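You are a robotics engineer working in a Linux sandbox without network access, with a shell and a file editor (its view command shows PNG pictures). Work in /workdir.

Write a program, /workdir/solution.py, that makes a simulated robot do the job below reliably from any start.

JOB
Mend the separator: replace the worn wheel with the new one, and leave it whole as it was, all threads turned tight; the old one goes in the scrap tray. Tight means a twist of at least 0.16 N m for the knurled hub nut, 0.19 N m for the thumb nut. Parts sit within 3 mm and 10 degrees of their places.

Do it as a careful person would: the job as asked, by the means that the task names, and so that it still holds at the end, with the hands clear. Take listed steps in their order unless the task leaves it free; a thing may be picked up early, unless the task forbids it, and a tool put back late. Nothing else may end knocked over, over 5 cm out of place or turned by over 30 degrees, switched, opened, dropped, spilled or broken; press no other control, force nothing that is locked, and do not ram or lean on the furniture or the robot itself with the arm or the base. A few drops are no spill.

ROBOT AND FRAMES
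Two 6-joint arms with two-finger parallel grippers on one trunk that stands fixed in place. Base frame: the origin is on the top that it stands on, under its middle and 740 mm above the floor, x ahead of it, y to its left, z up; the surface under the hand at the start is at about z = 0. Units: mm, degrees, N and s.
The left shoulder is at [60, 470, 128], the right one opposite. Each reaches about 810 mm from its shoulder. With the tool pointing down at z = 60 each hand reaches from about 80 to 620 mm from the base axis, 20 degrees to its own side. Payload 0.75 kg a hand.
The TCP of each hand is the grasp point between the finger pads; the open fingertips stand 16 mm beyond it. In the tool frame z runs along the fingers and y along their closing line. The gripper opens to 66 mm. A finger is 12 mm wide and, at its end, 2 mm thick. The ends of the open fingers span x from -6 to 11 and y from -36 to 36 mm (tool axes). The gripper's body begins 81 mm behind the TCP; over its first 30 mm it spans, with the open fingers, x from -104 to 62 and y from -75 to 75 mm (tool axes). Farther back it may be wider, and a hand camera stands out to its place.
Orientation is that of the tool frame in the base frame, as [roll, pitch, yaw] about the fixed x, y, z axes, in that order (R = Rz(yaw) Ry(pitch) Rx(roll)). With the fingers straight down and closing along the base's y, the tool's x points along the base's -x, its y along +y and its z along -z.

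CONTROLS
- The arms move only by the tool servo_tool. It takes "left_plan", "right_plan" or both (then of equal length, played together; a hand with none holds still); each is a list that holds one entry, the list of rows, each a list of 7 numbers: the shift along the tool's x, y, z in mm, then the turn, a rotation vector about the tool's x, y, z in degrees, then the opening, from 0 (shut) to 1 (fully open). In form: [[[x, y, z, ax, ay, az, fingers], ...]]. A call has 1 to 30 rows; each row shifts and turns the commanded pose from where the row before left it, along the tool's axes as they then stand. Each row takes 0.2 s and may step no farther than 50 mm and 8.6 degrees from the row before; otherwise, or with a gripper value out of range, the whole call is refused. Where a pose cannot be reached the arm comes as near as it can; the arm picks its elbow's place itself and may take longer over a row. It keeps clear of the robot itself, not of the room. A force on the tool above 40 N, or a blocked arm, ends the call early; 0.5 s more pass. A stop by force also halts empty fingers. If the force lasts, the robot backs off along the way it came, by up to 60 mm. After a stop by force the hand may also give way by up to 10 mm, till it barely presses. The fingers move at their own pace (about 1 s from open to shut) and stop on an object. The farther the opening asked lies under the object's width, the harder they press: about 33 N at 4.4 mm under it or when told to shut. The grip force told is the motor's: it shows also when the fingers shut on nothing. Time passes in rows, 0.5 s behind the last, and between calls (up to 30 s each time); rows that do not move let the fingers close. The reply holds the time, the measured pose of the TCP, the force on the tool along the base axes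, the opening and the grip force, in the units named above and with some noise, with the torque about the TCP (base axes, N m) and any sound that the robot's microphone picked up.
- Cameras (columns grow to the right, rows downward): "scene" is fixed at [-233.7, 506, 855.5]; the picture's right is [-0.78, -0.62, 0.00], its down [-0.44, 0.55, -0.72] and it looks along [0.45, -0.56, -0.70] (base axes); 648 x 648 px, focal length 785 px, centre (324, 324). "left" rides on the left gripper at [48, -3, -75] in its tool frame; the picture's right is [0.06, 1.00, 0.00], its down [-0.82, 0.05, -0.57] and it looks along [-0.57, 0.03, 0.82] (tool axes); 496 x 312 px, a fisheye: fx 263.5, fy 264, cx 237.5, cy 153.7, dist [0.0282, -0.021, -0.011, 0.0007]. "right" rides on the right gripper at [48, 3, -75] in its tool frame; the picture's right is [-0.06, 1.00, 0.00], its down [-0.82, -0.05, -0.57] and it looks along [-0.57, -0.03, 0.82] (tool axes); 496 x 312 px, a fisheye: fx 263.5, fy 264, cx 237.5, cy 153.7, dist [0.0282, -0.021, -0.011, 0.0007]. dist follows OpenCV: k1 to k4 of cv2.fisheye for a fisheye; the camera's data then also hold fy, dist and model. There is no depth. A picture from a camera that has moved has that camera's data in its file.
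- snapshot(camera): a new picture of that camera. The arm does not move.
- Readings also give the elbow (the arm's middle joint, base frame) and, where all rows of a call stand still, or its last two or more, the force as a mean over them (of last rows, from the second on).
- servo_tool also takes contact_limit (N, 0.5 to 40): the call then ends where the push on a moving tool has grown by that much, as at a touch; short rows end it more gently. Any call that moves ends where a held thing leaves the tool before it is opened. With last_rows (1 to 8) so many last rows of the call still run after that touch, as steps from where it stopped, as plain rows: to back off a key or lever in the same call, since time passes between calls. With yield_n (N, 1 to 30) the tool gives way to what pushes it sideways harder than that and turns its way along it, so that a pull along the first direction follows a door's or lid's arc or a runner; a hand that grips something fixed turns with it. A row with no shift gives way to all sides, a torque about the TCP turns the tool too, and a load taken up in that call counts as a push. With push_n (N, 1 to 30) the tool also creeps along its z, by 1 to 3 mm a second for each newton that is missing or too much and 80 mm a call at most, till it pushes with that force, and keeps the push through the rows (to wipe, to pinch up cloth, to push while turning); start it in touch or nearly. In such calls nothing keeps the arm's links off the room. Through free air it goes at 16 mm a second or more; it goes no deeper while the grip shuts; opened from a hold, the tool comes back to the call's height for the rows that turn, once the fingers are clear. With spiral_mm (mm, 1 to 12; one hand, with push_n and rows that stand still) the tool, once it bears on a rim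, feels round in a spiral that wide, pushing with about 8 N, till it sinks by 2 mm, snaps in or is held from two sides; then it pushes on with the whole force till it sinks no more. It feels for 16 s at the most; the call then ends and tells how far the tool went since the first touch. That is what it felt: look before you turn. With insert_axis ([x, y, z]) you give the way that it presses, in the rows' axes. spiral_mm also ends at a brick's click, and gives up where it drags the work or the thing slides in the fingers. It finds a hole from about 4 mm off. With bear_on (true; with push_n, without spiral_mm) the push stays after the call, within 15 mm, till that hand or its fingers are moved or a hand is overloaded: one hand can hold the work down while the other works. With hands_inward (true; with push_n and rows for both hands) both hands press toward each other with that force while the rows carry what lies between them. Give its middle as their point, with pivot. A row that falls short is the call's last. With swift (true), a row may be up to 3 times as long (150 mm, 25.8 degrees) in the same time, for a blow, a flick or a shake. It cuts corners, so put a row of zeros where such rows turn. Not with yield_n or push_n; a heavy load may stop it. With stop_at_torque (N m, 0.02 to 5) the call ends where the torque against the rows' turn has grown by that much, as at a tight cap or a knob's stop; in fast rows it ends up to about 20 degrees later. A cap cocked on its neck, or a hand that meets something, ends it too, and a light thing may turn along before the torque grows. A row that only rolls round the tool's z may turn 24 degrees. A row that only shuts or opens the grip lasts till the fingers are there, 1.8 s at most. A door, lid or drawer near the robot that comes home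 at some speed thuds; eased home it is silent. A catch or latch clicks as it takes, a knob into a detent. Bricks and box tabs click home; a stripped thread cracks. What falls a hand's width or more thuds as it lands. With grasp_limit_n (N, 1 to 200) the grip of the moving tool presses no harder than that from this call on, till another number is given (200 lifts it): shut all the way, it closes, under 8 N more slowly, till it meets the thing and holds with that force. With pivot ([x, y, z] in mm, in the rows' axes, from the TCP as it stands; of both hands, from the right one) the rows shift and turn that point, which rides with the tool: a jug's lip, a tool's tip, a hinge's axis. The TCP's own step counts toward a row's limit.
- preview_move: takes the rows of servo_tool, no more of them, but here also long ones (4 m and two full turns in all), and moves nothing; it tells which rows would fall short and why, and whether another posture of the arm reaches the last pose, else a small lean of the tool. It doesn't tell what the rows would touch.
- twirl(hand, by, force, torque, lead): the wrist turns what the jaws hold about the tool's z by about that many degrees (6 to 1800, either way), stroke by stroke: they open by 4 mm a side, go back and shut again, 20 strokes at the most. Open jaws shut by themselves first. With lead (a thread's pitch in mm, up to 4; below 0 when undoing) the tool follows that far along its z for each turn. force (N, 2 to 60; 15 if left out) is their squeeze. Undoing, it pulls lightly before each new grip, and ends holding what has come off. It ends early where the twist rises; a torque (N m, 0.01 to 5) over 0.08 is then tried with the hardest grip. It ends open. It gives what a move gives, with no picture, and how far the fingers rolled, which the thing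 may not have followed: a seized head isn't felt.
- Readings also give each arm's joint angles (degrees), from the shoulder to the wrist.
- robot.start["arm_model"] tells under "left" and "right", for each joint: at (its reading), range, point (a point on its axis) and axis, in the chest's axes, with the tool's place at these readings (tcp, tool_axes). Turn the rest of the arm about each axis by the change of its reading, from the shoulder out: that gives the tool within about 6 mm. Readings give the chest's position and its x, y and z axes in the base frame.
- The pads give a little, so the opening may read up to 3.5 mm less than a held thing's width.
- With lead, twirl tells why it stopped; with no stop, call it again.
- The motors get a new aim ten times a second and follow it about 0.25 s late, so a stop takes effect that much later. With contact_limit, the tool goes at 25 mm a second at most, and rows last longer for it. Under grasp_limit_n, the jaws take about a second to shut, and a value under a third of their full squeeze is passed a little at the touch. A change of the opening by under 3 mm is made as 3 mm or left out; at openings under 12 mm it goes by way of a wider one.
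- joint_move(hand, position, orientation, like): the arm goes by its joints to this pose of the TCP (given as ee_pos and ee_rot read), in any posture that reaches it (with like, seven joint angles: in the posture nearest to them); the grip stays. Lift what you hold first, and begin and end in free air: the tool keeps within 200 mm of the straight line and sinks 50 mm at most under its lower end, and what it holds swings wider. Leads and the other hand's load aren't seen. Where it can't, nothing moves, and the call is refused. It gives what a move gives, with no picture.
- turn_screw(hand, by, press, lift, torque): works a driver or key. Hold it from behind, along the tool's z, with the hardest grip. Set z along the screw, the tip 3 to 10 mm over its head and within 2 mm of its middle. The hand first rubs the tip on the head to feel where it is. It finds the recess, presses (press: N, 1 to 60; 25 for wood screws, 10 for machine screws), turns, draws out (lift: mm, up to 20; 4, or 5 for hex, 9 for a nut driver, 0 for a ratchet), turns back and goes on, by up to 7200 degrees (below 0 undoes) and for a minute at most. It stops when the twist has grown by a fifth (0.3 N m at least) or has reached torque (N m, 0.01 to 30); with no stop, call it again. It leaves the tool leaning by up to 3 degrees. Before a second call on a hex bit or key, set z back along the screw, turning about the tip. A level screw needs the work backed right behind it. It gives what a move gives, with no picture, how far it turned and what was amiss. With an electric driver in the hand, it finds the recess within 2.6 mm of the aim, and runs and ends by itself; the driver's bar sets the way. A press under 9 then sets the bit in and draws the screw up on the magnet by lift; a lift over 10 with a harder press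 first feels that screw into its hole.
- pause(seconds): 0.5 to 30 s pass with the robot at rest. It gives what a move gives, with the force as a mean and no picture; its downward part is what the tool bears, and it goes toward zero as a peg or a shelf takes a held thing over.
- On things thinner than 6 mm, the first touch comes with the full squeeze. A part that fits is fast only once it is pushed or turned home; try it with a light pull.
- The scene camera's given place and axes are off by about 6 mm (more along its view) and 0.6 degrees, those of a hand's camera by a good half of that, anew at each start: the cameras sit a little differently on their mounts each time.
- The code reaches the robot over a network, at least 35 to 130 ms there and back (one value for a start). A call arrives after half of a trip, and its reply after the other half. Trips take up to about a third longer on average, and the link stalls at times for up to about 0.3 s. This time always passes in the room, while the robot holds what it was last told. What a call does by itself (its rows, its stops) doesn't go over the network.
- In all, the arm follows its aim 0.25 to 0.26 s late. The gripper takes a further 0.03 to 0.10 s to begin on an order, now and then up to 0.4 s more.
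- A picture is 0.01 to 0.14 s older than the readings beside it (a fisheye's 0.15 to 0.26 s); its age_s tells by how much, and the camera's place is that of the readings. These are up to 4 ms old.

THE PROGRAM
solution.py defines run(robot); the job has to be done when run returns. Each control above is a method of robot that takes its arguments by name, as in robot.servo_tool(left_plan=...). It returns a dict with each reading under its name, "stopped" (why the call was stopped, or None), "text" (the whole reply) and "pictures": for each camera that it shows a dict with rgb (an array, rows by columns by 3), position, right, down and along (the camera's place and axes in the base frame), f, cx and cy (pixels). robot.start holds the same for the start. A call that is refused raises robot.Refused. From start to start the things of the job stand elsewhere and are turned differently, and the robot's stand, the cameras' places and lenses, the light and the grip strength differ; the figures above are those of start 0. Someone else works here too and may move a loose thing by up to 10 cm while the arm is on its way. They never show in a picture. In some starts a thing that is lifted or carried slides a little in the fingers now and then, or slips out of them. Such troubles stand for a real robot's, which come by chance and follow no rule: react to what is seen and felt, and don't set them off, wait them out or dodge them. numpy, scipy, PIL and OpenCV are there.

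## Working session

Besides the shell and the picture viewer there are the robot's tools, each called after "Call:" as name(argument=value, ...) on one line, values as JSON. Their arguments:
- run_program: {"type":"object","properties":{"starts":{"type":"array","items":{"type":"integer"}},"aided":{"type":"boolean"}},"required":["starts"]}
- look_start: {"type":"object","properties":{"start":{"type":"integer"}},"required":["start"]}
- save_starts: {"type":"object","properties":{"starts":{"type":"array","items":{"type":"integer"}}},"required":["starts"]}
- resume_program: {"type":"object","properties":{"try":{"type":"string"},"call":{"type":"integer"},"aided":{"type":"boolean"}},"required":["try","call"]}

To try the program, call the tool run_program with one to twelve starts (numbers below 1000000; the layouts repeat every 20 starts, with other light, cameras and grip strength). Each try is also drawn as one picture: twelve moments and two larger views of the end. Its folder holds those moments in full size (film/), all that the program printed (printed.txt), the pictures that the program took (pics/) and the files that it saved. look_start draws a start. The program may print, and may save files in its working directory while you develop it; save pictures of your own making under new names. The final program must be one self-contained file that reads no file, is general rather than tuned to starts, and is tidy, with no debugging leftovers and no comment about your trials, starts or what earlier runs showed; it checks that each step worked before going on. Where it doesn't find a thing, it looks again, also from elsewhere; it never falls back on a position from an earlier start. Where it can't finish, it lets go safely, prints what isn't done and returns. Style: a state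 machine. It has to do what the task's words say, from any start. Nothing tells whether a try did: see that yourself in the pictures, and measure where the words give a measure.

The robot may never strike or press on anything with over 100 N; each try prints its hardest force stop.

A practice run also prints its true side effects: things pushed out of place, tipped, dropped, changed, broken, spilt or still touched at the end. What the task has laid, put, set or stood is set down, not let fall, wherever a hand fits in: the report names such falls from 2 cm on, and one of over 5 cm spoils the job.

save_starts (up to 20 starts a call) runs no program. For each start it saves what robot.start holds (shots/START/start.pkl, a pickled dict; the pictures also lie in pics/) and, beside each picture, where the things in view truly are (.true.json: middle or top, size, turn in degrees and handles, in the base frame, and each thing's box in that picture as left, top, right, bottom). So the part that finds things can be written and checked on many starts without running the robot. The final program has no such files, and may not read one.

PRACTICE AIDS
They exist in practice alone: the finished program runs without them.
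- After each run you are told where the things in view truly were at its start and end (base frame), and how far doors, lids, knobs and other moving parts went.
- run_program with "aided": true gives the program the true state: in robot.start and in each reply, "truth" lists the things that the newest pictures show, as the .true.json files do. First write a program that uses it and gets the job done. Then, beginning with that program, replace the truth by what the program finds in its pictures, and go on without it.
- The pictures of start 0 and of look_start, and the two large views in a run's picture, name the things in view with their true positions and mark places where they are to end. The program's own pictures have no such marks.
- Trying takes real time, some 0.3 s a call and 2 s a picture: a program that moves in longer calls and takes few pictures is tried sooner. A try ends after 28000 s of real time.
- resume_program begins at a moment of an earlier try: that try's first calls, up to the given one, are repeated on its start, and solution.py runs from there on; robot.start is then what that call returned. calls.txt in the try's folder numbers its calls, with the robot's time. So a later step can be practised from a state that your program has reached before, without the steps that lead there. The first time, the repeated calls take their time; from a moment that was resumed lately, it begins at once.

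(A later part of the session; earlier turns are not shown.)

```bash
cd /workdir && sed -n 1,250p src/g_bench.py
```

```text
# ------------------------------------------------------------------------------------- bench

WORK_MIDDLE, WORK_REACH = np.array([250.0, 60.0, 0.0]), 380.0     # the part of the table searched
HOVER = 45.0                                # a hand looks at a part from this far off its grasp
TILTS = range(-45, 46, 9)                   # of a hand that takes a part as it lies
# How far a thing may be shifted and turned from where it is thought to be.
ON_TABLE, ON_SEAT = (4, 4, 1.2, 0.6, 0.6, 8), (0.5, 0.5, 4, 1.5, 1.5, 3)
LYING, ANYHOW = (4, 4, 1.5, 8, 8, 10), (4, 4, 3, 9, 9, 10)
# Looks at the separator that calibrate an arm: how far back, how high, and the hand's yaw.
CALIBRATION = ((45, 225, 0), (85, 190, 0), (50, 195, 50), (50, 195, -60), (35, 185, 0))


def site_of(values):
    x, y, yaw = values[SITE]
    return upright((x, y, 0), yaw)


def stands(placed):
    """Whether a part stands upright on the table, or on the floor of the tray."""
    return lean_of(placed) < 8 and placed[2, 3] < TRAY_FLOOR + 5


def backed_off(tool, distance=HOVER):
    return tool @ pose((0, 0, -distance))


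class Bench:
    """What stands where; how the hands get about in it, and how they find things."""

    def __init__(self, robot):
        self.robot = robot
        self.left, self.right = Arm(robot, "left"), Arm(robot, "right")
        self.base, self.site = base_shape(), None       # the separator's body, and its pose
        self.fixed = [(trunk_shape([self.left.shoulder, self.right.shoulder]), np.eye(4))]
        self.tray = Part("scrap tray", tray_shape(), ((0, -15), (105, 38)), period=180, where=LOST)
        wheel = dict(seat=(0, 0, PLATE_TOP), hold=30, width=30, turns=SIDE_TURNS, leans=(0, 90, 137, 180))
        self.worn = Part("worn wheel", wheel_shape(27.8), ((0, 35), (120, 80)), **wheel)
        self.wheel = Part("new wheel", wheel_shape(28.3), ((0, 78), (999, 300)), period=360,
                          marked=wheel_shape(28.3, True), where=LOST, **wheel)
        self.guard = Part("wheel guard", guard_shape(), ((45, 55), (999, 115)), (0, 0, 112), 31.5, 17.5,
                          period=180, leans=(0, 30, 138, 160))
        thumb = dict(hold=22.5, width=25.5, leans=(0, 47, 90, 180), pitch=1.0, twist=0.19)
        self.thumb_nuts = [Part(f"{side} thumb nut", thumb_nut_shape(), ((0, -15), (100, 35)), (0, y, 117),
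                                **thumb) for side, y in (("right", -POST), ("left", POST))]
        collar = Part("spacer collar", collar_shape(), ((0, -300), (999, -5)), (0, 0, 72), 19, 25, SIDE_TURNS,
                      leans=(0, 90))
        hub_nut = Part("hub nut", hub_nut_shape(), ((60, -10), (999, 85)), (0, 0, 83), 21, 29.5, leans=(0, 90),
                       pitch=1.25, twist=0.16)
        self.stack = [collar, hub_nut, self.guard, *self.thumb_nuts]    # all that follows the wheel
        self.parts = [self.worn, self.wheel, *self.stack]
        self.overview = []                  # the left arm's first views of the table
        self.unknown = []                   # what a hand has met where nothing was known to be

    def seat(self, part, rise=0.0):
        return self.site @ pose(np.add(part.seat, (0, 0, rise)))

    def things(self, but=None):
        """All that is known to stand on the table, as shapes with their poses."""
        return self.fixed + [(part.shape, part.pose) for part in (*self.parts, self.tray)
                             if part is not but and part.pose is not None and part.where not in (HELD, LOST)]

    def hiding(self, arm, but):
        """All that may hide a thing from an arm's camera."""
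        held = [(arm.load.shape, arm.load_pose)] if arm.load and arm.load is not but else []
        return self.things(but) + held

    # getting about

    def gap(self, points, but=None):
        """How far these points stay from all that stands about."""
        middle, gaps = points.mean(0), [50.0]
        span = norm(points[:, :2] - middle[:2]).max() + 50
        for shape, placed in self.things(but) + self.unknown:
            if norm(placed[:2, 3] - middle[:2]) < span + shape.radius:
                gaps.append(shape.gap(carry(inverse(placed), points)))
        return min(gaps)

    def hand_gap(self, tool, part, width):
        """The room round a hand that opens on a part; its fingertips need the least."""
        points = hand_points(min(width + 12, FULL_OPEN))
        tips, rest = carry(tool, points[points[:, 2] >= 0]), carry(tool, points[points[:, 2] < 0])
        return min(3 * self.gap(tips, part), self.gap(rest, part), 2 * rest[:, 2].min())

    def route(self, arm, target):
        """Poses that lead to a target: up, across at the lowest clear height or round the pole, down."""
        points = hand_points(min(max(arm.opening, arm.grip * FULL_OPEN), FULL_OPEN))
        if arm.load:
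            points = np.vstack([points, carry(arm.offset, arm.load.shape.corners)])

        def room(tool):
            swept = carry(tool, points)
            return min(self.gap(swept), swept[:, 2].min())

        def at(stop, level):
            x, y, wrist, *tilt = stop
            return arm.within_reach(hand_down((x, y, level), arm.bearing((x, y)) + wrist, tilt))

        def climbs(tool, stop, level):
            rise = at(stop, level)[:3, 3] - tool[:3, 3]
            least = min(room(tool), 2)
            return all(room(shifted(tool, unit(rise) * far)) >= least for far in np.arange(15, norm(rise), 15))

        start, end = (np.r_[one[:2, 3], arm.wrist(one), tilt_of(one)] for one in (arm.pose, target))
        aside = np.maximum((start + end)[:2] / 2, (190, -np.inf))
        detour = [start, np.r_[aside, start[2:]], np.r_[aside, end[2:]], end]
        lowest, best = max(arm.place[2], target[2, 3]), (-1.0, None)
        for level in [lowest, *(z for z in (100, 140, 170, 185, 210) if z > lowest + 5)]:
            if not (climbs(arm.pose, start, level) and climbs(target, end, level)):
                break
            for stops in ([start, end], detour):
                way = [at(start, level)]
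                for one, other in zip(stops, stops[1:]):
                    count = int(max(norm((other - one)[:2]) / 30, norm((other - one)[2:]) / 8)) + 1
                    way += [at(stop, level) for stop in np.linspace(one, other, count + 1)[1:]]
                gap = min(map(room, way))
                if gap > 12:
                    return way
                if gap > best[0] + 1:
                    best = gap, way
        if best[0] < 2:
            raise Trouble(f"there is no clear way to {np.round(target[:3, 3])}")
        return best[1]

    def travel(self, arm, target, rest=0):
        other = self.right if arm is self.left else self.left
        if abs(other.place[1] - other.shoulder[1]) > 120:
            self.withdraw(other)
        self.go(arm, target, rest)

    def go(self, arm, target, rest=0):
        way, here = self.route(arm, target), arm.pose
        way = [one for one in way if min(norm(difference(one, end)) for end in (here, target)) > 4]
        arm.move(*way, target, rest=rest)

    def withdraw(self, arm):
        """Take a hand up in front of its own shoulder, out of the other's way."""
        self.go(arm, hand_down((arm.shoulder[0] + 240, 0.93 * arm.shoulder[1], 270)))

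    # looking

    def looks(self, arm, place, height, aside=0.0):
        """Views of a place from above and from several sides, as far as the hand has room."""
        farthest = WORK_MIDDLE[0] + 90 if self.site is None else self.site[0, 3] + 40
        for yaw in (0, -90, 90, 180):
            spot = np.r_[place[:2], height] + rot((0, 0, yaw)) @ (-30, aside, 0)
            spot[0] = min(spot[0], farthest)
            tool = arm.within_reach(hand_down(spot, yaw), 15)
            eye = inverse(tool @ arm.mount(arm.values))
            column, row = Lens(arm.lens_data).project(carry(eye, place))
            if (arm.reaches(tool, 14) and 20 < column < 476 and 25 < row < 200
                    and self.gap(carry(tool, hand_points(FULL_OPEN))) > 15):
                arm.grip = 0.0 if arm.load else 1.0
                self.travel(arm, tool, rest=2)
                yield arm.view()

    def look_at(self, arm, place, height, aside=0.0):
        for view in self.looks(arm, place, height, aside):
            return view
        raise Trouble(f"the {arm.side} hand can't look at {np.round(place)}")

    def nearer(self, place):
        """The arm that is to look at a place: the left one wherever it gets near."""
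        nearest = self.left.within_reach(hand_down((*place[:2], 80)))
        return self.left if norm(nearest[:2, 3] - place[:2]) < 70 else self.right

    def views(self, near=None):
        """Views of the table, one after the other, each with the middle and reach to search."""
        if near is None:
            yield from ((view, WORK_MIDDLE, WORK_REACH) for view in self.overview)
        else:
            near, arm = np.r_[near[:2], 0], self.nearer(near)
            aside = -170 if arm.load else 0
            yield from ((view, near, 170.0) for view in islice(self.looks(arm, near, 220, aside), 2))
            self.withdraw(arm)
        data = self.robot.snapshot(camera="scene")["pictures"]["scene"]
        yield View(Picture(data), Lens(data), camera_pose(data)), WORK_MIDDLE, WORK_REACH
        for arm, rows in ((self.left, (250, 20)), (self.right, (-200,))):
            for y in rows:
                for x in (360, 260, 160, 70):
                    place = np.array([x, y, 0.0])
                    yield from ((view, place, 260.0) for view in islice(self.looks(arm, place, 220), 1))

    def measure(self, views, part, guess, others):
        """Fit a part near a guess. Gives how well it fits, from 0 to 1, and its pose."""
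        if stands(guess):
            placed, support = fit_pose(views, part.shape, guess, ON_TABLE, others, reaches=(8, 5, 3, 2))
        else:
            spread = ANYHOW if part.underside(guess) > 2 else LYING
            placed, support = fit_pose(views, part.shape, guess, spread, others, pivot=pose(part.middle(guess)))
        if stands(placed):
            placed = upright(placed[:3, 3], yaw_of(placed))
            if part.marked and support > 0.5:
                placed = best_turn(views, part.marked, placed, np.arange(0, 360, 2.5))
                placed = fit_pose(views, part.marked, placed, (1, 1, 0.5, 0.1, 0.1, 2), others)[0]
        return support, placed

    def vacant(self, part, placed):
        """Whether a part can lie so: in nothing else, and not in the air."""
        corners = carry(placed, part.shape.corners)
        return part is self.tray or (self.gap(part.middle(placed)[None], part) > 1
                                     and -7 < min(corners[:, 2].min(), self.gap(corners, part)) < 8)

    def sight(self, arm, view, part, reach):
        """A thing's pose, sought within `reach` of where it was; None if it isn't there."""
        last = part.pose
        middle = part.middle(last) * (1, 1, 0)
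        turns = np.arange(-30, 31, 6) if part.period == 180 or lean_of(last) > 20 else (0,)
        rests = [upright((0, 0, 0), turn) @ shifted(last, -middle) for turn in turns]
        for _, guess in view.search(part, middle, reach, rests):
            if self.vacant(part, guess):
                support, placed = self.measure([view], part, guess, self.hiding(arm, part))
                if support > 0.6:
                    return placed
        return None

    def likely(self, view, part, centre, reach, leans):
        """Poses in which one view may show a part, on the table or on the separator; the best first."""
        areas = [(centre, reach, leans)]
        if part.pose is not None and part is not self.tray and norm(centre - self.site[:3, 3]) < reach + 80:
            levels = [PLATE_TOP + 1, PLATE_TOP + 10, 117.0]
            areas += [(self.site[:3, 3] + (0, 0, z), 80, (*leans, 25)) for z in levels]
        found = []
        for middle, span, tried in areas:
            for lean in tried:
                for score, guess in view.search(part, middle, span, part.rests(lean)):
                    if score > 0.22 and self.vacant(part, guess):
                        support, placed = self.measure([view], part, guess, self.things(part))
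                        found.append((score + support + 0.05 * stands(placed), placed))
        return [placed for merit, placed in sorted(found, key=lambda entry: -entry[0]) if merit > 0.9]

    def pinpoint(self, part, guess, leans):
        """Look at a place from several sides. Gives the part's pose, if the views agree on one there."""
        shape, place = part.shape, part.middle(guess)
        arm = self.ready(self.nearer(place))
        views = list(islice(self.looks(arm, place, max(place[2] + 100, 165), -170 if arm.load else 0), 3))
        step = 1.2 + min(shape.radius, 40) / 12
        shifts = grid((24, step), (24, step), (10, 5)) + (*place[:2], 5 * round(part.underside(guess) / 5))
        shifts, found = shifts[shifts[:, 2] > -1], []
        for lean in leans if views else ():
            blur = max(1.4, round(200 * step / norm(views[0].camera[:3, 3] - place)))
            rests = part.rests(lean, yaw_of(guess) + np.arange(-12, 13, 6))
            scores = np.array([sum(view.scores([(shape, shifted(rest, shifts.mean(0)))], shifts - shifts.mean(0),
                                               blur, 40, True) for view in views) for rest in rests])
            for level in (shifts[:, 2] < 1, shifts[:, 2] > 1):
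                if level.any():
                    rest, shift = np.unravel_index((scores * level).argmax(), scores.shape)
                    support, placed = self.measure(views, part, shifted(rests[rest], shifts[shift]),
                                                   self.hiding(arm, part))
```

```bash
cd /workdir && sed -n 251,490p src/g_bench.py
```

```text
                    coloured = np.concatenate([view.coloured(part, placed) for view in views])
                    if support > 0.55 and coloured.sum() > 0.35 * len(coloured) and self.vacant(part, placed):
                        evidence = sum(view.evidence(part, placed) for view in views)
                        found.append((evidence * (support - 0.5 + 0.03 * (shifts[shift, 2] < 1)), placed))
        return max(found, key=lambda entry: entry[0])[1] if found else None

    def locate(self, part):
        """Find a thing: near where it was last, then everywhere. One that has fallen may lie anyhow."""
        fallen = part.pose is not None and part is not self.tray
        leans = np.arange(0, part.leans[-1] + 1, 22.5) if fallen else (0,)
        tried = []
        for view, centre, reach in self.views(None if part.pose is None else part.pose[:3, 3]):
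            for guess in self.likely(view, part, centre, reach, part.leans if fallen else (0,))[:4]:
                if all(norm(part.middle(guess) - place) > 18 for place in tried):
                    tried.append(part.middle(guess))
                    placed = self.pinpoint(part, guess, leans)
                    if placed is not None:
                        return placed
        raise Trouble(f"the {part.name} can't be found")

    def see_seated(self, view, part, rises=(0.0,)):
        """How far a part stands above its seat, on its peg; None if it isn't seen there."""
        fits = [fit_pose([view], part.shape, self.seat(part, rise), ON_SEAT, self.things(part)) for rise in rises]
        placed, support = max(fits, key=lambda fit: fit[1])
        return placed[2, 3] - part.seat[2] if support > 0.6 and lean_of(placed) < 6 else None

    def look_at_seat(self, part):
        """The same, looked at from above and, failing that, from another side."""
        for view in islice(self.looks(self.left, self.seat(part)[:3, 3], max(part.peg + 60, 170)), 2):
            rise = self.see_seated(view, part, range(0, 17, 4))
            if rise is not None:
                return rise
        return None

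    def see_grip(self, arm):
        """Measure the part in the fingers; whether it could be made out."""
        view, part, tool = arm.view(), arm.load, arm.pose
        guess, pinch = arm.load_pose, tool @ pose((0, 0, TIP - 3))
        marked = part.period and lean_of(guess) < 20
        shape = (marked and part.marked) or part.shape
        shifts = grid((4.8, 0.6), (1.2, 0.6), (9, 1.5))
        scores = view.scores([(shape, guess)], shifts @ tool[:3, :3].T) - 0.004 * norm(shifts)
        start = shifts[scores.argmax()]
        if marked:
            moved = shifted(guess, tool[:3, :3] @ start)
            guess = shifted(best_turn([view], shape, moved, np.arange(-12, 12.1, 1.5)), -tool[:3, :3] @ start)
        placed, support = fit_pose([view], shape, guess, (3, 1, 4, 1.5, 4, 3), (), start, pinch)
        change = difference(placed, guess)
        if abs(change[2]) < 1.8 and norm(change[3:5]) < 3:
            placed, support = fit_pose([view], shape, guess, (2, 1, 0.6, 0.7, 0.7, 3), (), start * (1, 1, 0), pinch)
        if support > 0.5:
            arm.offset = inverse(tool) @ placed
        return support > 0.5

    def in_tray(self, part):
        return (np.abs(carry(inverse(self.tray.pose), part.middle(part.pose))) < (50, 65, 35)).all()

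    def note(self, part, placed):
        """Note where a thing was seen, and what that means for it."""
        if placed is None:
            part.where = LOST
            return
        part.pose, part.where = placed, LOOSE
        if part is self.worn and self.in_tray(part):
            part.where = SCRAPPED
        elif part is not self.tray and (self.in_tray(part) or self.fitting_grasp(part, placed) is None):
            part.where = ASTRAY

    # the separator

    def find_separator(self):
        """Find the separator by its guard, and calibrate the left arm on it."""
        guard = pose(self.guard.seat)
        rests = [upright((0, 0, guard[2, 3]), yaw) for yaw in range(-18, 19, 6)]
        start = self.left.view(self.robot.start["pictures"]["left"]), WORK_MIDDLE, WORK_REACH
        for view, centre, reach in chain([start], self.views()):
            for score, guess in view.search(self.guard, centre, reach, rests, 1):
                if score > 0.5 and self.calibrate(self.left, guess @ inverse(guard)):
                    self.fixed += [(self.base, self.site), self.find_leaflet()]
                    return
        raise Trouble("the separator can't be found")

    def find_leaflet(self):
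        """The leaflet's shape, and the pose behind the separator in which the first views show it."""
        shape, shifts, found = leaflet_shape(), grid((120, 6), (200, 10), (0, 1)), []
        for yaw in np.arange(-20, 21, 2.5):
            placed = self.site @ upright((170, 0, 0), yaw) @ pose(turn=(0, -LEAFLET_SLOPE, 0))
            scores = sum(view.scores([(shape, placed)], shifts, 2.5, anywhere=True) for view in self.overview)
            found.append((scores.max(), shifted(placed, shifts[scores.argmax()])))
        return shape, max(found, key=lambda entry: entry[0])[1]

    def calibrate(self, arm, guess):
        """Calibrate an arm on views of the separator; the left one also fixes its place."""
        before = arm.values.copy(), arm.covariance.copy()
        mounted = [part for part in self.parts if part.where == SEATED]
        sought = self.guard if self.guard in mounted else None

        def things(values, _):
            site = site_of(values)
            return [(part.shape, site @ pose(part.seat)) for part in mounted] + [(self.base, site)]

        arm.values[SITE] = *guess[:2, 3], yaw_of(guess)
        if arm is self.right:
            arm.covariance[SITE, SITE] = np.diag([1.5, 1.5, 0.3]) ** 2
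        good, taken = 0, []
        for back, height, turn in CALIBRATION:
            site = site_of(arm.values)
            yaw = turn if arm is self.left else 70 + 0.7 * turn
            place = carry(site @ upright((0, 0, 0), yaw), (-back, 0, height))
            arm.grip = 1.0
            self.travel(arm, arm.within_reach(hand_down(place, yaw_of(site) + yaw), 15), rest=2)
            view, start = arm.view(), arm.values.copy()
            taken.append((view, arm.joints))
            if not good:
                shifts = grid((39, 1.5), (39, 1.5), (16, 4))
                mark = (sought.shape, site @ pose(sought.seat)) if sought else (self.base, site)
                shift = shifts[view.scores([mark], shifts, most=80).argmax()]
                start[SITE][:2] += shift[:2]
                start[STAND][0] -= shift[2]
            reaches = (10, 8, 6, 4, 3, 2, 2) if good < 2 else (6, 4, 3, 2, 2)
            good += arm.learn(view.picture, things, start, reaches)
        if good < 4:
            arm.values, arm.covariance = before
            return False
        if arm is self.left:
            self.site = site_of(arm.values)
            self.overview = [View(view.picture, view.lens, arm.true_pose(joints) @ arm.mount(arm.values))
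                             for view, joints in (taken[2], taken[3], taken[0])]
            for part in mounted:
                part.pose = self.seat(part)
        arm.calibrated = True
        return True

    def ready(self, arm):
        if not arm.calibrated and not self.calibrate(arm, self.site):
            raise Trouble(f"the {arm.side} arm can't be calibrated")
        return arm

    # choosing

    def feasible(self, arm, part, tool, width, room=8.0):
        """Whether a hand reaches a grasp, and has room there and on the way in."""
        return all(arm.reaches(one) and self.hand_gap(one, part, width) > room
                   for one in (tool, backed_off(tool)))

    def fitting_grasp(self, part, placed):
        """A pose in which the left hand can take a standing part, and then put it on."""
        seat = self.seat(part)
        for turn in part.turns if stands(placed) else ():
            tool = part.grasp(placed, yaw_of(placed) + turn)
            if (self.feasible(self.left, part, tool, part.width)
                    and (part.pitch or self.left.reaches(part.grasp(seat, yaw_of(seat) + turn)))):
                return tool
        return None

    def any_grasp(self, arm, part, placed, room):
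        """A tool pose on a part, as nearly from its top as there is room for, and the width there."""
        def rank(grasp):
            tool = grasp[0]
            return self.askew(part, placed, tool) + 40 * abs(tool[2, 1]) + 5 * abs(tool[2, 0])

        grasps = [part.pinch(placed, closing, tilt) for closing in part.closings(placed) for tilt in TILTS]
        for tool, width in sorted(grasps, key=rank):
            lowest = carry(tool, (3, 0, TIP))[2] - (width / 2 + 8) * abs(tool[2, 1])
            if (lean_of(tool) > 127 and width < FULL_OPEN - 8 and lowest > part.underside(placed)
                    and self.feasible(arm, part, tool, width, room)):
                return tool, width
        return None

    def rough_grasp(self, part):
        """An arm that gets at a part as it lies, its tool pose, and the width there."""
        for room in (10, 4, 1.5):
            grasps = [(arm, self.any_grasp(arm, part, part.pose, room)) for arm in (self.left, self.right)]
            grasps = [(arm, *grasp) for arm, grasp in grasps if grasp]
            if grasps:
                return min(grasps, key=lambda grasp: round(self.askew(part, part.pose, grasp[1]) / 12))
        raise Trouble(f"no hand gets at the {part.name}")

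    @staticmethod
    def askew(part, placed, tool):
        """The angle between the fingers and the way down a part's axis."""
        angle = 180 - lean_of(inverse(tool) @ placed)
        return min(angle, 180 - angle) if part.leans[-1] == 90 else angle

    def releases(self, arm):
        """How the held part can be set down, as (its pose on letting go, its pose at rest).

        It is turned toward upright as far as the table leaves room for the tilted hand; failing that,
        onto its side.
        """
        part, tool = arm.load, hand_down((0, 0, 0))
        held, hand = tool @ arm.offset, hand_points(arm.opening + 14)
        if part.leans[-1] == 90 and held[2, 2] < 0:
            held = held @ pose(2 * part.shape.middle, (180, 0, 0))
            arm.offset = inverse(tool) @ held
        axis = held[:3, 2]
        goals = [((0, 0, 1), 80)] if part is self.guard else [((0, 0, 1), 30), (unit(axis * (1, 1, 0)), 8)]
        for goal, slack in (*goals, ((0, 0, -1), 30), (axis, 1)):
            angle = np.degrees(np.arccos(np.clip(axis @ goal, -1, 1)))
            pivot = unit(np.cross(axis, goal))
            for turn in np.arange(min(angle, 66), max(angle - slack, -1), -3):
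                placed = part.grounded(pose(turn=turn * pivot) @ held)
                if carry(placed @ inverse(arm.offset), hand[hand[:, 2] < 0])[:, 2].min() > 9:
                    rest = part.grounded(pose(turn=angle * pivot) @ held)
                    yield [shifted(one, -part.middle(one) * (1, 1, 0)) for one in (placed, rest)]

    def free_spot(self, arm):
        """Where to set the held part down: on the robot's side of the separator, with room round it."""
        part, centre = arm.load, self.site[:3, 3]
        spots = centre + grid((280, 20), (280, 20), (0, 1))
        spots = spots[(spots[:, 0] > 50) & (spots[:, 0] < centre[0] + 20)]
        spots = sorted(spots, key=lambda spot: norm(spot - centre - (-80, 40, 0)))
        spots = [spot for spot in spots if self.gap(spot + np.array([(0, 0, 5), (0, 0, 20)])) > 40]
        for (release, rest), room in product(self.releases(arm), (32, 16, 12)):
            for spot, yaw in product(spots, range(0, -360, -45)):
                placed, resting = upright(spot, yaw) @ release, upright(spot, yaw) @ rest
                if (self.gap(carry(resting, part.shape.corners)) > room
                        and self.feasible(arm, part, placed @ inverse(arm.offset), arm.span, room / 2.5)
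                        and (room < 16 or self.handy(part, resting))):
                    return placed, resting
        raise Trouble(f"there is no room for the {part.name}")

    def handy(self, part, placed):
        """Whether a part that lies so can be taken as is needed next, and is in no other's way."""
        if stands(placed):
            if self.fitting_grasp(part, placed) is None:
                return False
        else:
            grasp = self.any_grasp(self.left, part, placed, 8)
            if grasp is None or self.askew(part, placed, grasp[0]) > min(lean_of(placed) - 35, 138):
                return False
        self.unknown.append((part.shape, placed))
        sooner = [other for other in self.parts[:self.parts.index(part)] if other.where == LOOSE]
        free = all(self.fitting_grasp(other, other.pose) is not None for other in sooner)
        self.unknown.pop()
        return free
```

```bash
cd /workdir && cat src/h_job.py
```

```text
# --------------------------------------------------------------------------------------- job

THREAD_TURNS = 6.0                          # a nut leaves its thread after about so many turns
STROKE = 2 * WRIST_LIMIT
TWIST_MARGIN = 0.10                         # nuts are turned this much tighter than they must be
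SEAT_MARGIN = 3.2                           # a part measured higher than this isn't on its seat
MOST_TROUBLES, MOST_REPEATS, MOST_STEPS = 20, 4, 200


class Job:
    """The state machine. Each state is a method, and returns the next one, or None at the end."""

    def __init__(self, robot):
        self.robot, self.bench = robot, Bench(robot)
        self.arm, self.part = self.bench.left, None     # the arm at work, and the part in question
        self.drags = []                     # the wrist's own friction, as read in free turns

    def run(self):
        state, troubles = self.survey, Counter()
        for _ in range(MOST_STEPS):
            try:
                state = state()
            except (Trouble, self.robot.Refused) as trouble:
                print(f"{state.__name__}: {trouble}")
                troubles[str(trouble)] += 1
                hopeless = troubles[str(trouble)] >= MOST_REPEATS or sum(troubles.values()) > MOST_TROUBLES
                state = None if hopeless else self.recover
            if state is None:
                break
        self.finish()

    # states

    def survey(self):
        """Calibrate the hand cameras, and find the separator."""
        bench = self.bench
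        for arm in (bench.left, bench.right):
            if not arm.find_fingers(self.robot.start["pictures"][arm.side]):
                bench.withdraw(arm)
                if not arm.find_fingers():
                    raise Trouble(f"the {arm.side} camera doesn't see its fingers")
        bench.find_separator()
        return self.choose

    def choose(self):
        """Pick the next step from where the parts are."""
        bench = self.bench
        if bench.site is None:
            return self.survey
        self.arm = bench.left
        clamped = [bench.guard for nut in bench.thumb_nuts if nut.where == SEATED]
        for where, part in product((LOST, ASTRAY), (bench.tray, *bench.parts)):
            if part.where == where and (where == LOST or part not in clamped):
                self.part = part
                return self.find if where == LOST else self.fetch
        due = [part for part in (bench.wheel, *bench.stack) if not part.done]
        above = [part for part in bench.parts if due and part.where == SEATED
                 and (part is bench.worn or part.seat[2] > due[0].seat[2])]
        if above:
            self.part = above[-1]
            return self.unscrew if self.part.pitch else self.lift_off
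        if bench.worn.where != SCRAPPED:
            self.part = bench.worn
            return self.fetch
        if not due:
            return self.inspect
        self.part = due[0]
        return self.screw_down if self.part.where == SEATED else self.fetch

    def find(self):
        """Look for a thing whose place isn't known: on its peg, if it was near that, or elsewhere."""
        bench, part = self.bench, self.part
        if part is not bench.tray and part.pose is not None:
            near_peg = norm((part.pose - bench.seat(part))[:2, 3]) < 25
            rise = bench.look_at_seat(part) if near_peg else None
            if rise is not None:
                return self.found_on_peg(rise)
        bench.note(part, bench.locate(part))
        return self.choose

    def unscrew(self):
        """Turn a nut back, stroke by stroke, till a light pull lifts it."""
        arm, part = self.arm, self.part
        part.tight = False
        self.approach(arm.bearing(part.pose[:3, 3]) - WRIST_LIMIT)
        for _ in range(13):
            self.regrip(-WRIST_LIMIT)
            self.turn_nut(STROKE)
            if arm.moment[2] > -0.2:
                self.follow_thread(STROKE)
            if self.turns_left() > 0.85 * THREAD_TURNS and self.comes_free():
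                return self.draw_off
        raise Trouble(f"the {part.name} doesn't come off")

    def lift_off(self):
        """Take hold of a part that only rests on its seat."""
        part = self.part
        yaw = yaw_of(part.pose) + part.turns[0]
        self.approach(yaw)
        self.arm.settle(part.grasp(part.pose, yaw))
        self.close_on_part(part.width)
        return self.draw_off

    def draw_off(self):
        """Draw the gripped part up, clear of its stud or spindle."""
        bench, arm, part = self.bench, self.arm, self.part
        self.take_up()
        above = bench.seat(part, part.peg + 10 - part.seat[2])
        arm.move(part.grasp(above, yaw_of(arm.pose)), step=5)
        return self.scrap if part is bench.worn else self.park

    def park(self):
        """Set the held part down on a free spot of the table, as nearly upright as can be."""
        placed, resting = self.bench.free_spot(self.arm)
        try:
            self.set_down(placed, resting)
        except Trouble:
            if self.arm.load:
                self.bench.unknown.append((self.part.shape, resting))
            raise
        return self.choose

    def scrap(self):
        """Set the worn wheel down in the scrap tray."""
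        bench, arm, part, tray = self.bench, self.arm, self.part, self.bench.tray
        bench.note(tray, bench.sight(arm, bench.look_at(arm, tray.pose[:3, 3], 175, -170), tray, 20))
        if tray.where == LOST:
            bench.note(tray, bench.locate(tray))
        for turn in ANY_TURN:
            held = hand_down((0, 0, 0), yaw_of(tray.pose) + turn) @ arm.offset
            placed = part.grounded(shifted(held, tray.pose[:3, 3] - part.middle(held)), TRAY_FLOOR)
            if bench.feasible(arm, part, placed @ inverse(arm.offset), arm.span):
                self.set_down(placed, placed)
                return self.choose
        raise Trouble("the hand has no room at the scrap tray")

    def fetch(self):
        """Look at a part from close by, and pick it up."""
        bench, part = self.bench, self.part
        tool = bench.fitting_grasp(part, part.pose) if part.where == LOOSE else None
        direct = tool is not None
        arm, tool, width = (bench.left, tool, part.width) if direct else bench.rough_grasp(part)
        self.arm = bench.ready(arm)
        arm.grip = (width + 16) / FULL_OPEN
        bench.travel(arm, backed_off(tool), rest=2)
        last = part.pose
        seen = bench.sight(arm, arm.view(), part, 22 if stands(last) else 7)
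        part.missed = seen is None and stands(last) and not part.missed
        if part.missed:
            part.where = LOST
            return self.choose
        seen = last if seen is None else seen
        bench.note(part, seen)
        shift, turn = part.middle(seen) - part.middle(last), difference(seen, last)[5]
        if norm(shift) > 8 or abs(turn) > (8 if stands(seen) else 20):
            return self.choose
        tool = shifted(tool, shift, (0, 0, turn))
        arm.grip = (width + 12) / FULL_OPEN
        arm.move(backed_off(tool, 20))
        self.reach_round(tool)
        arm.settle(tool)
        self.close_on_part(width)
        self.take_up()
        arm.move(backed_off(arm.pose, 32), step=12)
        if part is bench.worn and arm is bench.left:
            return self.scrap
        return self.put_on if direct else self.park

    def put_on(self):
        """Thread the held part over its stud or spindle; where it lands on the tip, feel for the way."""
        bench, arm, part = self.bench, self.arm, self.part
        bench.travel(arm, self.over_peg(18), rest=1)
        for attempt in range(4):
            bench.see_grip(arm)
            if (abs(arm.offset[2, 3] - part.hold) > 5 or lean_of(arm.offset) < 175
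                    or part.pitch and norm(arm.offset[:2, 3]) > 2.8):
                print(f"the {part.name} sits badly in the fingers")
                return self.park
            arm.move(self.over_peg(5), step=8)
            arm.settle(self.over_peg(4), within=0.8, height=2.8)
            if attempt or part.pitch:
                arm.push(8, spiral_mm=3)
            else:
                arm.push(6)
            if part.pitch:
                return self.start_thread
            if arm.load_pose[2, 3] < part.peg - 4:
                return self.press_home
            arm.move(self.over_peg(18), step=5, rest=1)
        raise Trouble(f"the {part.name} doesn't go on")

    def press_home(self):
        """Work a part down to its seat. Turning it to and fro lets the wheel find the drive pin."""
        bench, arm, part = self.bench, self.arm, self.part

        def rise():
            return arm.load_pose[2, 3] - part.seat[2]

        if rise() > SEAT_MARGIN + (PIN_TOP - PLATE_TOP) * (part is bench.wheel):
            arm.push(8, spiral_mm=3)
        for turn in () if part is bench.guard else (6, -12, 19, -26):
            if rise() > SEAT_MARGIN:
                arm.roll(turn, step=1.0, push_n=6, stop_at_torque=0.2)
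                arm.push(8)
        if rise() > SEAT_MARGIN:
            raise Trouble(f"the {part.name} stops above its seat")
        self.let_go()
        return self.check_seated

    def start_thread(self):
        """Give a nut its first turn under a light push, and try it with a pull."""
        arm, part = self.arm, self.part
        offset, arm.load = arm.offset, None
        part.where, part.pose = SEATED, self.bench.seat(part, THREAD_TURNS * part.pitch)
        self.turn_nut(-WRIST_LIMIT - arm.wrist(arm.pose), step=16, push_n=5, stop_at_torque=0.15)
        if arm.stopped:
            print(f"the {part.name} is cocked on its thread")
            return self.unscrew
        if self.comes_free():
            arm.load, arm.offset, part.where = part, offset, HELD
            raise Trouble(f"the {part.name} hasn't taken its thread")
        self.follow_thread(-STROKE)
        return self.screw_down

    def screw_down(self):
        """Run a nut down with a light grip till the twist rises; then turn it tight."""
        arm, part = self.arm, self.part
        if norm(arm.place - part.grasp(part.pose, 0)[:3, 3]) > 8:
            self.approach(arm.bearing(part.pose[:3, 3]) + WRIST_LIMIT)
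        early = 0
        for _ in range(10):
            self.regrip(WRIST_LIMIT, force=14)
            self.turn_nut(-STROKE, step=20 if self.turns_left() > 2.5 else 11, stop_at_torque=0.1)
            self.follow_thread(arm.wrist(arm.pose) - WRIST_LIMIT)
            stiff = arm.stopped or arm.moment[2] > self.drag() + 0.1
            if stiff and self.turns_left() > 2:
                early += 1
                if early > 2:
                    break
            elif (stiff or self.turns_left() == 0) and self.tighten():
                part.tight = True
                self.let_go()
                return self.check_seated
        part.where = LOST
        raise Trouble(f"the {part.name} doesn't run down")

    def check_seated(self):
        """See from above how the part just put on sits."""
        rise = self.rise_in(self.arm.view())
        return self.choose if rise < SEAT_MARGIN else self.found_on_peg(rise)

    def inspect(self):
        """A last look at the guard with its nuts, and at the worn wheel in the tray."""
        bench, arm = self.bench, self.arm
        view = bench.look_at(arm, bench.guard.pose[:3, 3], 195)
        for part in (bench.guard, *bench.thumb_nuts):
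            self.part = part
            rise = self.rise_in(view)
            if rise > SEAT_MARGIN:
                return self.found_on_peg(rise)
        view = bench.look_at(arm, bench.tray.pose[:3, 3], 175)
        for part in (bench.tray, bench.worn):
            bench.note(part, bench.sight(arm, view, part, 30))
        return None if bench.worn.where == SCRAPPED and bench.tray.where == LOOSE else self.choose

    def recover(self):
        """After a trouble: draw the hand back, and carry on with what it still holds."""
        arm = self.arm
        if not arm.load and arm.grip == 0:
            arm.open(arm.opening + 12, grasp_limit_n=200)
        arm.move(arm.within_reach(backed_off(arm.pose, np.clip(175 - arm.place[2], 0, 65))), step=6)
        if not arm.load:
            return self.choose
        self.part = arm.load
        return self.park

    def finish(self):
        """Set down what is still held, take the hands clear, and tell what isn't done."""
        bench = self.bench
        steps = [self.recover] if self.arm.grip == 0 else []
        steps += [self.park] if self.arm.load else []
        for step in (*steps, partial(bench.withdraw, bench.left), partial(bench.withdraw, bench.right)):
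            try:
                step()
            except (Trouble, self.robot.Refused) as trouble:
                print(f"finish: {trouble}")
        undone = [] if bench.worn.where == SCRAPPED else ["the worn wheel isn't in the scrap tray"]
        for part in (bench.wheel, *bench.stack):
            if part.where != SEATED:
                undone.append(f"the {part.name} isn't on its seat")
            elif part.pitch and not part.tight:
                undone.append(f"the {part.name} hasn't been turned tight")
        print("Not done: " + "; ".join(undone) + "." if undone else "The separator is mended.")

    # what several states share

    def rise_in(self, view):
        """How far the part stands above its seat; a view that doesn't show it down is checked by others."""
        part = self.part
        rise = self.bench.see_seated(view, part)
        if rise is None or rise > SEAT_MARGIN:
            rise = self.bench.look_at_seat(part)
        if rise is None:
            part.where, part.tight = LOST, False
            raise Trouble(f"the {part.name} isn't seen on its seat")
        return rise

    def found_on_peg(self, rise):
        """Note how high a part was seen on its peg. One that isn't down is taken off again."""
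        part = self.part
        part.where, part.tight = SEATED, False
        if rise < SEAT_MARGIN:
            part.pose = self.bench.seat(part)
            return self.choose
        print(f"the {part.name} stands {rise:.0f} mm above its seat")
        part.pose = self.bench.seat(part, rise)
        return self.unscrew if part.pitch else self.lift_off

    def approach(self, yaw):
        """Bring the open fingers down round the part on its peg."""
        arm, part = self.arm, self.part
        if arm.grip == 0:
            arm.open(part.width + 12)
        arm.grip = (part.width + 12) / FULL_OPEN
        self.bench.travel(arm, part.grasp(part.pose, yaw, 22))
        self.reach_round(part.grasp(part.pose, yaw))

    def reach_round(self, tool):
        """Go the last bit to a grasp, feeling for anything in the way."""
        self.arm.lower(tool, tool[2, 3] + 4, limit=12)
        if self.arm.place[2] > tool[2, 3] + 5:
            self.part.where = LOST
            raise Trouble(f"the fingers met something above the {self.part.name}")

    def close_on_part(self, width, force=200):
        self.arm.shut(force)
        if not max(width - 6, 1.5) < self.arm.opening < width + 2.5:
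            self.part.where, self.part.tight = LOST, False
            raise Trouble(f"the fingers missed the {self.part.name}")

    def take_up(self):
        """Note that the gripped part now goes with the hand, midway between the fingers."""
        arm, part = self.arm, self.part
        arm.load, part.where = part, HELD
        arm.offset = inverse(arm.pose) @ part.pose
        arm.offset[1, 3] -= part.middle(arm.offset)[1]

    def over_peg(self, height):
        """The tool pose that holds the part over its peg: turned as it was, or a nut for a full stroke."""
        arm, part = self.arm, self.part
        seat = self.bench.seat(part)
        wound = arm.bearing(seat[:3, 3]) + WRIST_LIMIT - yaw_of(arm.pose) + yaw_of(arm.load_pose)
        placed = upright((*seat[:2, 3], part.peg + height), wound if part.pitch else yaw_of(seat))
        return placed @ inverse(arm.offset)

    def let_go(self):
        arm, part = self.arm, self.part
        arm.open(part.width + 16, grasp_limit_n=200)
        part.where, part.pose = SEATED, self.bench.seat(part)
        arm.settle(part.grasp(part.pose, yaw_of(arm.pose)), within=3, height=8)
        arm.move(part.grasp(part.pose, yaw_of(arm.pose), 40), step=15, rest=1)

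    def set_down(self, placed, resting):
        """Lower the held part into a pose, let go, and look at it."""
        bench, arm, part = self.bench, self.arm, self.part
        in_hand = inverse(arm.offset)

        def tool(above):
            return shifted(placed, (0, 0, above)) @ in_hand

        def height():
            return carry(arm.load_pose, part.shape.corners)[:, 2].min() - level

        level = carry(placed, part.shape.corners)[:, 2].min()
        bench.travel(arm, tool(34 if level > 1 else 22), rest=1)
        bench.see_grip(arm)
        floor = arm.place[2] - height()
        arm.lower(shifted(tool(0), (0, 0, floor - tool(0)[2, 3] - 8)), floor + 2.5)
        if height() > 9:
            raise Trouble(f"something is in the way of the {part.name} at {np.round(placed[:2, 3])}")
        part.pose = shifted(resting, (part.middle(arm.load_pose) - part.middle(placed)) * (1, 1, 0))
        part.where = LOOSE
        arm.open(arm.opening + 15)
        arm.move(backed_off(arm.pose), step=15, rest=1)
        bench.note(part, bench.sight(arm, arm.view(), part, 20))

    def regrip(self, wrist, force=200):
        """Let go of the nut, turn the wrist to this angle, and take the nut again."""
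        arm, part = self.arm, self.part
        if arm.grip == 0:
            arm.open(part.width + 11)
        turn = wrist - arm.wrist(arm.pose)
        if abs(turn) > 5:
            arm.roll(turn)
        if abs(turn) > 90:
            self.drags.append(-arm.moment[2] * np.sign(turn))
        arm.settle(part.grasp(part.pose, yaw_of(arm.pose)), within=1.2, height=1.5, tries=4)
        self.close_on_part(part.width, force)

    def turn_nut(self, turn, **options):
        self.arm.roll(turn, **options)
        if self.arm.opening < self.part.width - 6:
            self.part.where = LOST
            raise Trouble(f"the fingers have slipped off the {self.part.name}")

    def drag(self):
        return max(float(np.mean(self.drags)), 0.03) if self.drags else 0.08

    def turns_left(self):
        """How many turns a nut stands above its seat."""
        return (self.part.pose[2, 3] - self.part.seat[2]) / self.part.pitch

    def follow_thread(self, turn):
        """Note how far a nut has risen, or sunk, by a turn."""
        turns = np.clip(self.turns_left() + turn / 360, 0, THREAD_TURNS)
        self.part.pose = self.bench.seat(self.part, turns * self.part.pitch)

    def comes_free(self):
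        """Pull lightly at the gripped nut; whether it came up."""
        arm, part = self.arm, self.part
        start, pulled = arm.place, 0.0
        for pull in (4.5, 2, 2, 2, 2, 2):
            arm.nudge((0, 0, pull))
            pulled += pull
            if arm.place[2] > start[2] + 2.5:
                part.pose = shifted(part.pose, arm.place - start)
                return True
            if arm.force[2] < -10:
                break
        arm.nudge((0, 0, -pulled), step=6)
        return False

    def tighten(self):
        """Turn the nut on in small steps with the full grip; whether the twist has reached its goal.

        Where the fingers slip short of the margin, a twist well above the least will do.
        """
        arm, part = self.arm, self.part
        self.regrip(max(arm.wrist(arm.pose), 45))
        least, twists = part.twist + self.drag(), [0.0]
        while arm.wrist(arm.pose) > 10 - WRIST_LIMIT and sum(twist > least for twist in twists) < 25:
            self.turn_nut(-np.clip((least + TWIST_MARGIN - twists[-1]) / 0.04, 2, 5), step=2.5, rest=3)
            twists.append(arm.moment[2])
            if np.mean(twists[-2:]) > least + TWIST_MARGIN:
                return True
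        return np.mean(sorted(twists)[-10:]) > least + TWIST_MARGIN / 2


def run(robot):
    Job(robot).run()
```

```bash
cd /workdir && cat /tmp/h5.py; echo ------; cat /tmp/h6.py; echo ------; cat dev/off.py; echo -----; cat dev/trace.py; echo ----; cat dev/drops.py; echo ----; cat dev/build.py; cat dev/ed.py
```

```text
from off import *
import re,glob
S=[]
for run in sorted(r.split('/')[1] for r in glob.glob('runs/01[457]_*')):
    try: lines=open(f'runs/{run}/trace.txt').readlines()
    except: continue
    for l in lines:
        m=re.search(r'(sight) \[(\d+)\] \w+ hub nut -> \[([^\]]*)\] T.*t(\d+) sup',l)
        if m and (int(m[4])>170 or int(m[4])<10):
            P=[float(x) for x in m[3].split(',')]
            if P[4]>8: continue
            b,a,v=view_at(run,int(m[2])); v.picture._slopes={}; S.append((run,int(m[2]),int(m[4])>90,v,upright(P[:3])))
pickle.dump([(r,n,inv,v.picture.channels[0].astype(np.float16),v.lens,v.camera,P) for r,n,inv,v,P in S],open('/tmp/hub.pkl','wb')); print(len(S))
------
from off import *
S=pickle.load(open('/tmp/hub.pkl','rb')); R={True:[],False:[]}
for r,n,inv,g,lens,cam,P in S:
    g=cv2.GaussianBlur(g.astype(np.float32),(0,0),1.0)
    rad=np.arange(6,12.1,.5); a=np.radians(np.arange(0,360,10))
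    pts=np.stack([np.outer(np.cos(a),rad),np.outer(np.sin(a),rad),np.full((36,len(rad)),16)],-1)
    px=lens.project(carry(inverse(cam)@P,pts)).astype(np.float32); prof=cv2.remap(g,px,None,cv2.INTER_LINEAR)
    V=np.vander(rad,2); res=prof-(V@np.linalg.lstsq(V,prof.T,rcond=None)[0]).T; dev=np.ptp(res,axis=1)
    R[inv].append((round(float(np.percentile(dev,75)),1),round(float(np.median(dev)),1),round(float(np.percentile(dev,90)),1),r[-2:],n))
print(sorted(R[True])); print(sorted(R[False])[-12:]); print(len(R[False]),sorted(R[False])[:3])
------
import sys,glob,pickle; sys.path.insert(0,'/workdir/dev')
from lib import *
class Fake:
    Refused=Exception
    def __init__(s,start): s.start=start
_logs={}
def log(run):
    if run not in _logs:
        _logs.clear(); _logs[run]=read_log(f'/workdir/runs/{run}/log.pkl')
    return _logs[run]
def states(run):
    return sorted((int(f.split('/')[-1].split('_')[0]),f) for f in glob.glob(f'/workdir/runs/{run}/states/*.pkl'))
def bench_at(run,n,after=False):
    """Bench with the state saved last before call n (or first after), arms at the readings of call n."""
    L=log(run); b=Bench(Fake(pickle.load(open(f'/workdir/runs/{run}/start.pkl','rb'))))
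    S=states(run); f=[f for k,f in S if k>=n][0] if after else [f for k,f in S if k<n][-1]
    s=pickle.load(open(f,'rb'))[1]; b.site=s['site']; b.fixed+=[] if b.site is None else [(b.base,b.site)]+[(leaflet_shape(),f) for f in s.get('fixed',[])[2:]]; names={p.name:p for p in (*b.parts,b.tray)}
    for p,v in zip((*b.parts,b.tray),s['parts']): p.where,p.pose,p.tight=v[:3]
    m=n
    while 'left_ee_pos' not in L[m][2]: m-=1
    for a in (b.left,b.right):
        a.__dict__.update(s['arms'][a.side]); a.load=names.get(a.load); a.take(dict(stopped=None,text='',**{k:v for k,v in L[m][2].items() if k not in('stopped','text')}))
    return b
def view_at(run,n,after=False):
    b=bench_at(run,n,after); r=log(run)[n][2]; side=list(r['pictures'])[0]; d=r['pictures'][side]
    if side=='scene': return b,None,View(Picture(d),Lens(d),camera_pose(d))
    arm=getattr(b,side); return b,arm,arm.view(d)
def snaps(run): return [n for n,(name,kw,r) in enumerate(log(run)) if name=='snapshot']
def rectify(view,frame,half,z=0,res=6):
    """Picture of the plane at height z of a frame; x up, y left."""
    a=np.arange(half,-half,-1/res); X,Y=np.meshgrid(a,a,indexing='ij'); P=carry(view.to_camera@frame,np.stack([X,Y,0*X+z],-1))
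    px=view.lens.project(P).astype(np.float32); img=cv2.remap(view.picture.rgb,px,None,cv2.INTER_CUBIC)
    return (255*np.clip(img/230,0,1)**.8).astype(np.uint8)
def tile(imgs,cols):
    h=max(i.shape[0] for i in imgs); w=max(i.shape[1] for i in imgs); rows=-(-len(imgs)//cols); out=np.zeros((h*rows,w*cols,3),np.uint8)
    for k,i in enumerate(imgs): out[k//cols*h:k//cols*h+i.shape[0],k%cols*w:k%cols*w+i.shape[1]]=i
    return out
-----

# ---- dev tracing
def print(*a,**k): builtins.print(*a,**k); _tr('!!',*a)
def _fmt(a): return np.array2string(np.asarray(a),precision=1,suppress_small=True,separator=',').replace(' ','')
def _P(T): return None if T is None else _fmt(np.r_[T[:3,3],yaw_of(T),lean_of(T)])
def _truth(robot,part):
    key={'hub nut':'knurled hub nut'}.get(part.name,'thumb nut' if 'thumb' in part.name else part.name)
    return ' '.join(f"T{_fmt(t['centre'][:2])}z{t['foot_top_z'][0]:.0f}y{t['yaw']:.0f}t{t['tilt']}" for t in (robot.truth or []) if t['name']==key and 'centre' in t)
def _state(job):
    b=job.bench
    return dict(site=b.site,fixed=[f[1] for f in b.fixed],parts=[(p.where,p.pose,p.tight) for p in (*b.parts,b.tray)],drags=job.drags,arm=job.arm.side,part=job.part and job.part.name,
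        arms={a.side:dict({k:getattr(a,k) for k in('values','covariance','calibrated','grip','span','offset','command','joints','opening','force','moment')},load=a.load and a.load.name) for a in(b.left,b.right)})
def _restore(job,s):
    b=job.bench; b.site=s['site']; b.fixed+=[(b.base,b.site)]+[(leaflet_shape(),f) for f in s.get('fixed',[])[2:]]; job.drags=s['drags']; names={p.name:p for p in (*b.parts,b.tray)}
    for p,v in zip((*b.parts,b.tray),s['parts']): p.where,p.pose,p.tight=v
    for a in(b.left,b.right):
        a.__dict__.update(s['arms'][a.side]); a.load=names.get(a.load)
    job.arm=getattr(b,s['arm']); job.part=names.get(s['part'])
STATES='survey find unscrew lift_off draw_off park scrap fetch put_on press_home start_thread screw_down check_seated inspect recover finish'.split()
def _wrap_state(name):
    f=getattr(Job,name)
    def g(self):
        r=self.robot
        _tr(f'== {name} [{self.part and self.part.name}] call {r.n} t {r.t:.0f} cpu {time.process_time():.0f}',flush=True)
        os.makedirs('states',exist_ok=True); pickle.dump((name,_state(self)),open(f'states/{r.n}_{name}.pkl','wb'))
        if 'BEFORE' in globals():
            other=BEFORE(self,name)
            if other is not None: return other if other else None
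        return f(self)
    g.__name__=name; setattr(Job,name,g)
for _n in dir(Job):
    if _n in STATES or _n in globals().get('MORE_STATES',()): _wrap_state(_n)
def _after(cls,name,say):
    f=getattr(cls,name)
    def g(self,*a,**k):
        out=f(self,*a,**k); s=say(self,out,*a,**k)
        if s: _tr('   '+s)
        return out
    setattr(cls,name,g)
_last={}
_fit_pose=fit_pose
def fit_pose(views,shape,guess,*a,**k):
    out=_fit_pose(views,shape,guess,*a,**k)
    _last.setdefault('all',[]).append(f'sup {out[1]:.2f} d{_fmt(difference(out[0],guess))}'); _last['v']=(views,shape,out[0]); return out
def _pic(tag,robot,shown=None):
    if 'v' in _last:
        vs,shape,P=_last.pop('v'); os.makedirs('seen',exist_ok=True)
        cv2.imwrite(f'seen/{robot.n:03}_{tag}.jpg',np.vstack([overlay(v.picture,v.lens,v.near([(shape,P if shown is None else shown)])) for v in vs])[...,::-1])
    return ' | '.join(_last.pop('all',[])[-4:])
_after(Bench,'sight',lambda b,out,arm,view,part,reach:f"sight [{b.robot.n}] {arm.side} {part.name} -> {_P(out)} {_truth(b.robot,part)} {_pic('sight',b.robot)}")
_after(Bench,'likely',lambda b,out,view,part,*a:f"likely [{b.robot.n}] {part.name} -> {[_P(T) for T in out[:4]]} {_truth(b.robot,part)} {_pic('likely',b.robot,out[0] if out else None) and ''} cpu {time.process_time():.0f}")
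_after(Bench,'pinpoint',lambda b,out,part,guess,*a:f"pinpoint [{b.robot.n}] {part.name} {_P(guess)} -> {_P(out)} {_truth(b.robot,part)} {[s[4:8] for s in _last.get('all',[])]} {_pic('pin',b.robot,out) and ''} cpu {time.process_time():.0f}")
_after(Bench,'note',lambda b,out,part,placed:f"note {part.name} {part.where}" if part.where!=LOOSE else None)
_after(Bench,'free_spot',lambda b,out,arm:f"spot {_P(out[0])} rest {_P(out[1])}")
_after(Bench,'see_seated',lambda b,out,view,part,*a,**k:f"seated {part.name} -> {out} {_truth(b.robot,part)} {_pic('seated',b.robot)}")
_after(Bench,'see_grip',lambda b,out,arm:f"grip [{b.robot.n}] {out} off {_fmt(arm.offset[:3,3])} at {_P(arm.load_pose)} {_truth(b.robot,arm.load)} {_pic('grip',b.robot)}")
_after(Bench,'calibrate',lambda b,out,arm,guess:f"calibrate {arm.side} {out} {_fmt(arm.values)} {_truth(b.robot,b.guard)}")
_after(Bench,'find_leaflet',lambda b,out:f"leaflet {_P(out[1])} {_truth(b.robot,Part('leaflet',None,None))}")
def _rd(a):
    T=a.pose; s=f"[{a.robot.n}] tcp {_fmt(T[:3,3])} w {a.wrist(T):.0f} op {a.opening} F {_fmt(a.force)} Mz {a.moment[2]:.2f}"
    if a.load: s+=f' load {_fmt(a.load_pose[:3,3])}'
    return s+(' STOP' if a.stopped else '')
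_after(Arm,'lower',lambda a,out,t,*x,**k:f"lower {_rd(a)} err {_fmt(difference(a.pose,t))}")
_after(Arm,'nudge',lambda a,out,s,*x,**k:f"nudge {_fmt(s)} {_rd(a)}")
_after(Arm,'roll',lambda a,out,s,*x,**k:f"roll {s:.0f} {_rd(a)}" if a.grip==0 else None)
_after(Arm,'shut',lambda a,out,*x,**k:f"shut {_rd(a)} sq {a.robot.last[a.side+'_finger_force']}")
_after(Arm,'settle',lambda a,out,t,within=.7,*x,**k:f"settle [{a.robot.n}] err {_fmt(difference(a.pose,t))}" if within<1 else None)
_after(Arm,'push',lambda a,out,f,**k:f"push {f} {k} {_rd(a)}")
def run(robot):
    robot=Recorder(robot); resume=globals().get('RESUME')
    if resume:
        folder,n,name=resume; now=robot.start; robot.start=pickle.load(open(f'/workdir/runs/{folder}/start.pkl','rb')); robot.n=n
    pickle.dump(robot.start,open('start.pkl','wb'))
    job=Job(robot)
    if resume:
        _restore(job,pickle.load(open(f'/workdir/runs/{folder}/states/{n}_{name}.pkl','rb'))[1]); job.survey=getattr(job,name)
    job.run(); _tr('drags',_fmt(np.array(job.drags)*100)); print('END t',robot.t,'cpu',round(time.process_time()))
MOST_TROUBLES=globals().get('DEV_TROUBLES',8)
----

# ---- dev: induced drops
DEV_TROUBLES=16
_start=int(os.getcwd().split('start')[-1]); _rng=np.random.default_rng(_start)
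_all=[('put_on',n) for n in('new wheel','spacer collar','hub nut','wheel guard','right thumb nut','left thumb nut')]+[('scrap','worn wheel')]
_plan={_all[k] for k in ((_start*3+np.array([0,2,4]))%7)}
def BEFORE(job,name):
    key=(name,job.part and job.part.name)
    if key not in _plan or not job.arm.load: return None
    _plan.discard(key); arm=job.arm; u=_rng.random()
    d=_rng.uniform(0,2.5) if u<.35 else _rng.uniform(4,25) if u<.7 else _rng.uniform(35,100)
    a=np.radians(_rng.uniform(100,260)); off=d*np.array([np.cos(a),np.sin(a),0])
    T=job.over_peg(_rng.uniform(8,20)+(0 if d<4 or job.part.peg>100 else 30*(d>15))) if name=='put_on' else shifted(arm.pose,(0,0,30*(d>15)))
    job.bench.travel(arm,shifted(T,off))
    builtins.print(f'DROP {key[1]} at d {d:.0f} z {arm.load_pose[2,3]:.0f}'); _tr('!! DROP',key,off,arm.load_pose[:3,3])
    for g in ((arm.opening+8)/66,0): job.robot.servo_tool(**{arm.side+'_plan':[[[0,0,0,0,0,0,float(g)]]]})
    arm.play([np.zeros(6)])
----
import sys,glob
files=sorted(glob.glob('/workdir/src/*.py'))
lib=''.join(open(f).read() for f in files)
open('/workdir/dev/lib.py','w').write(lib+open('/workdir/dev/hooks.py').read())
if len(sys.argv)>1 and sys.argv[1]=='lib': sys.exit()
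out=lib
if len(sys.argv)>1: out+=open('/workdir/dev/hooks.py').read()+''.join(open(f).read() for f in sys.argv[1:])
open('/workdir/solution.py','w').write(out.rstrip()+'\n')
def sub(p,*pairs):
    p='/workdir/'+p; s=open(p).read()
    for a,b in pairs:
        assert s.count(a)==1,(p,a,s.count(a)); s=s.replace(a,b)
    open(p,'w').write(s)
def between(p,a,b,new):
    p='/workdir/'+p; s=open(p).read(); assert s.count(a)==1,(a,s.count(a)); i=s.index(a); j=s.index(b,i) if b else len(s)
    open(p,'w').write(s[:i]+new+s[j:])
```

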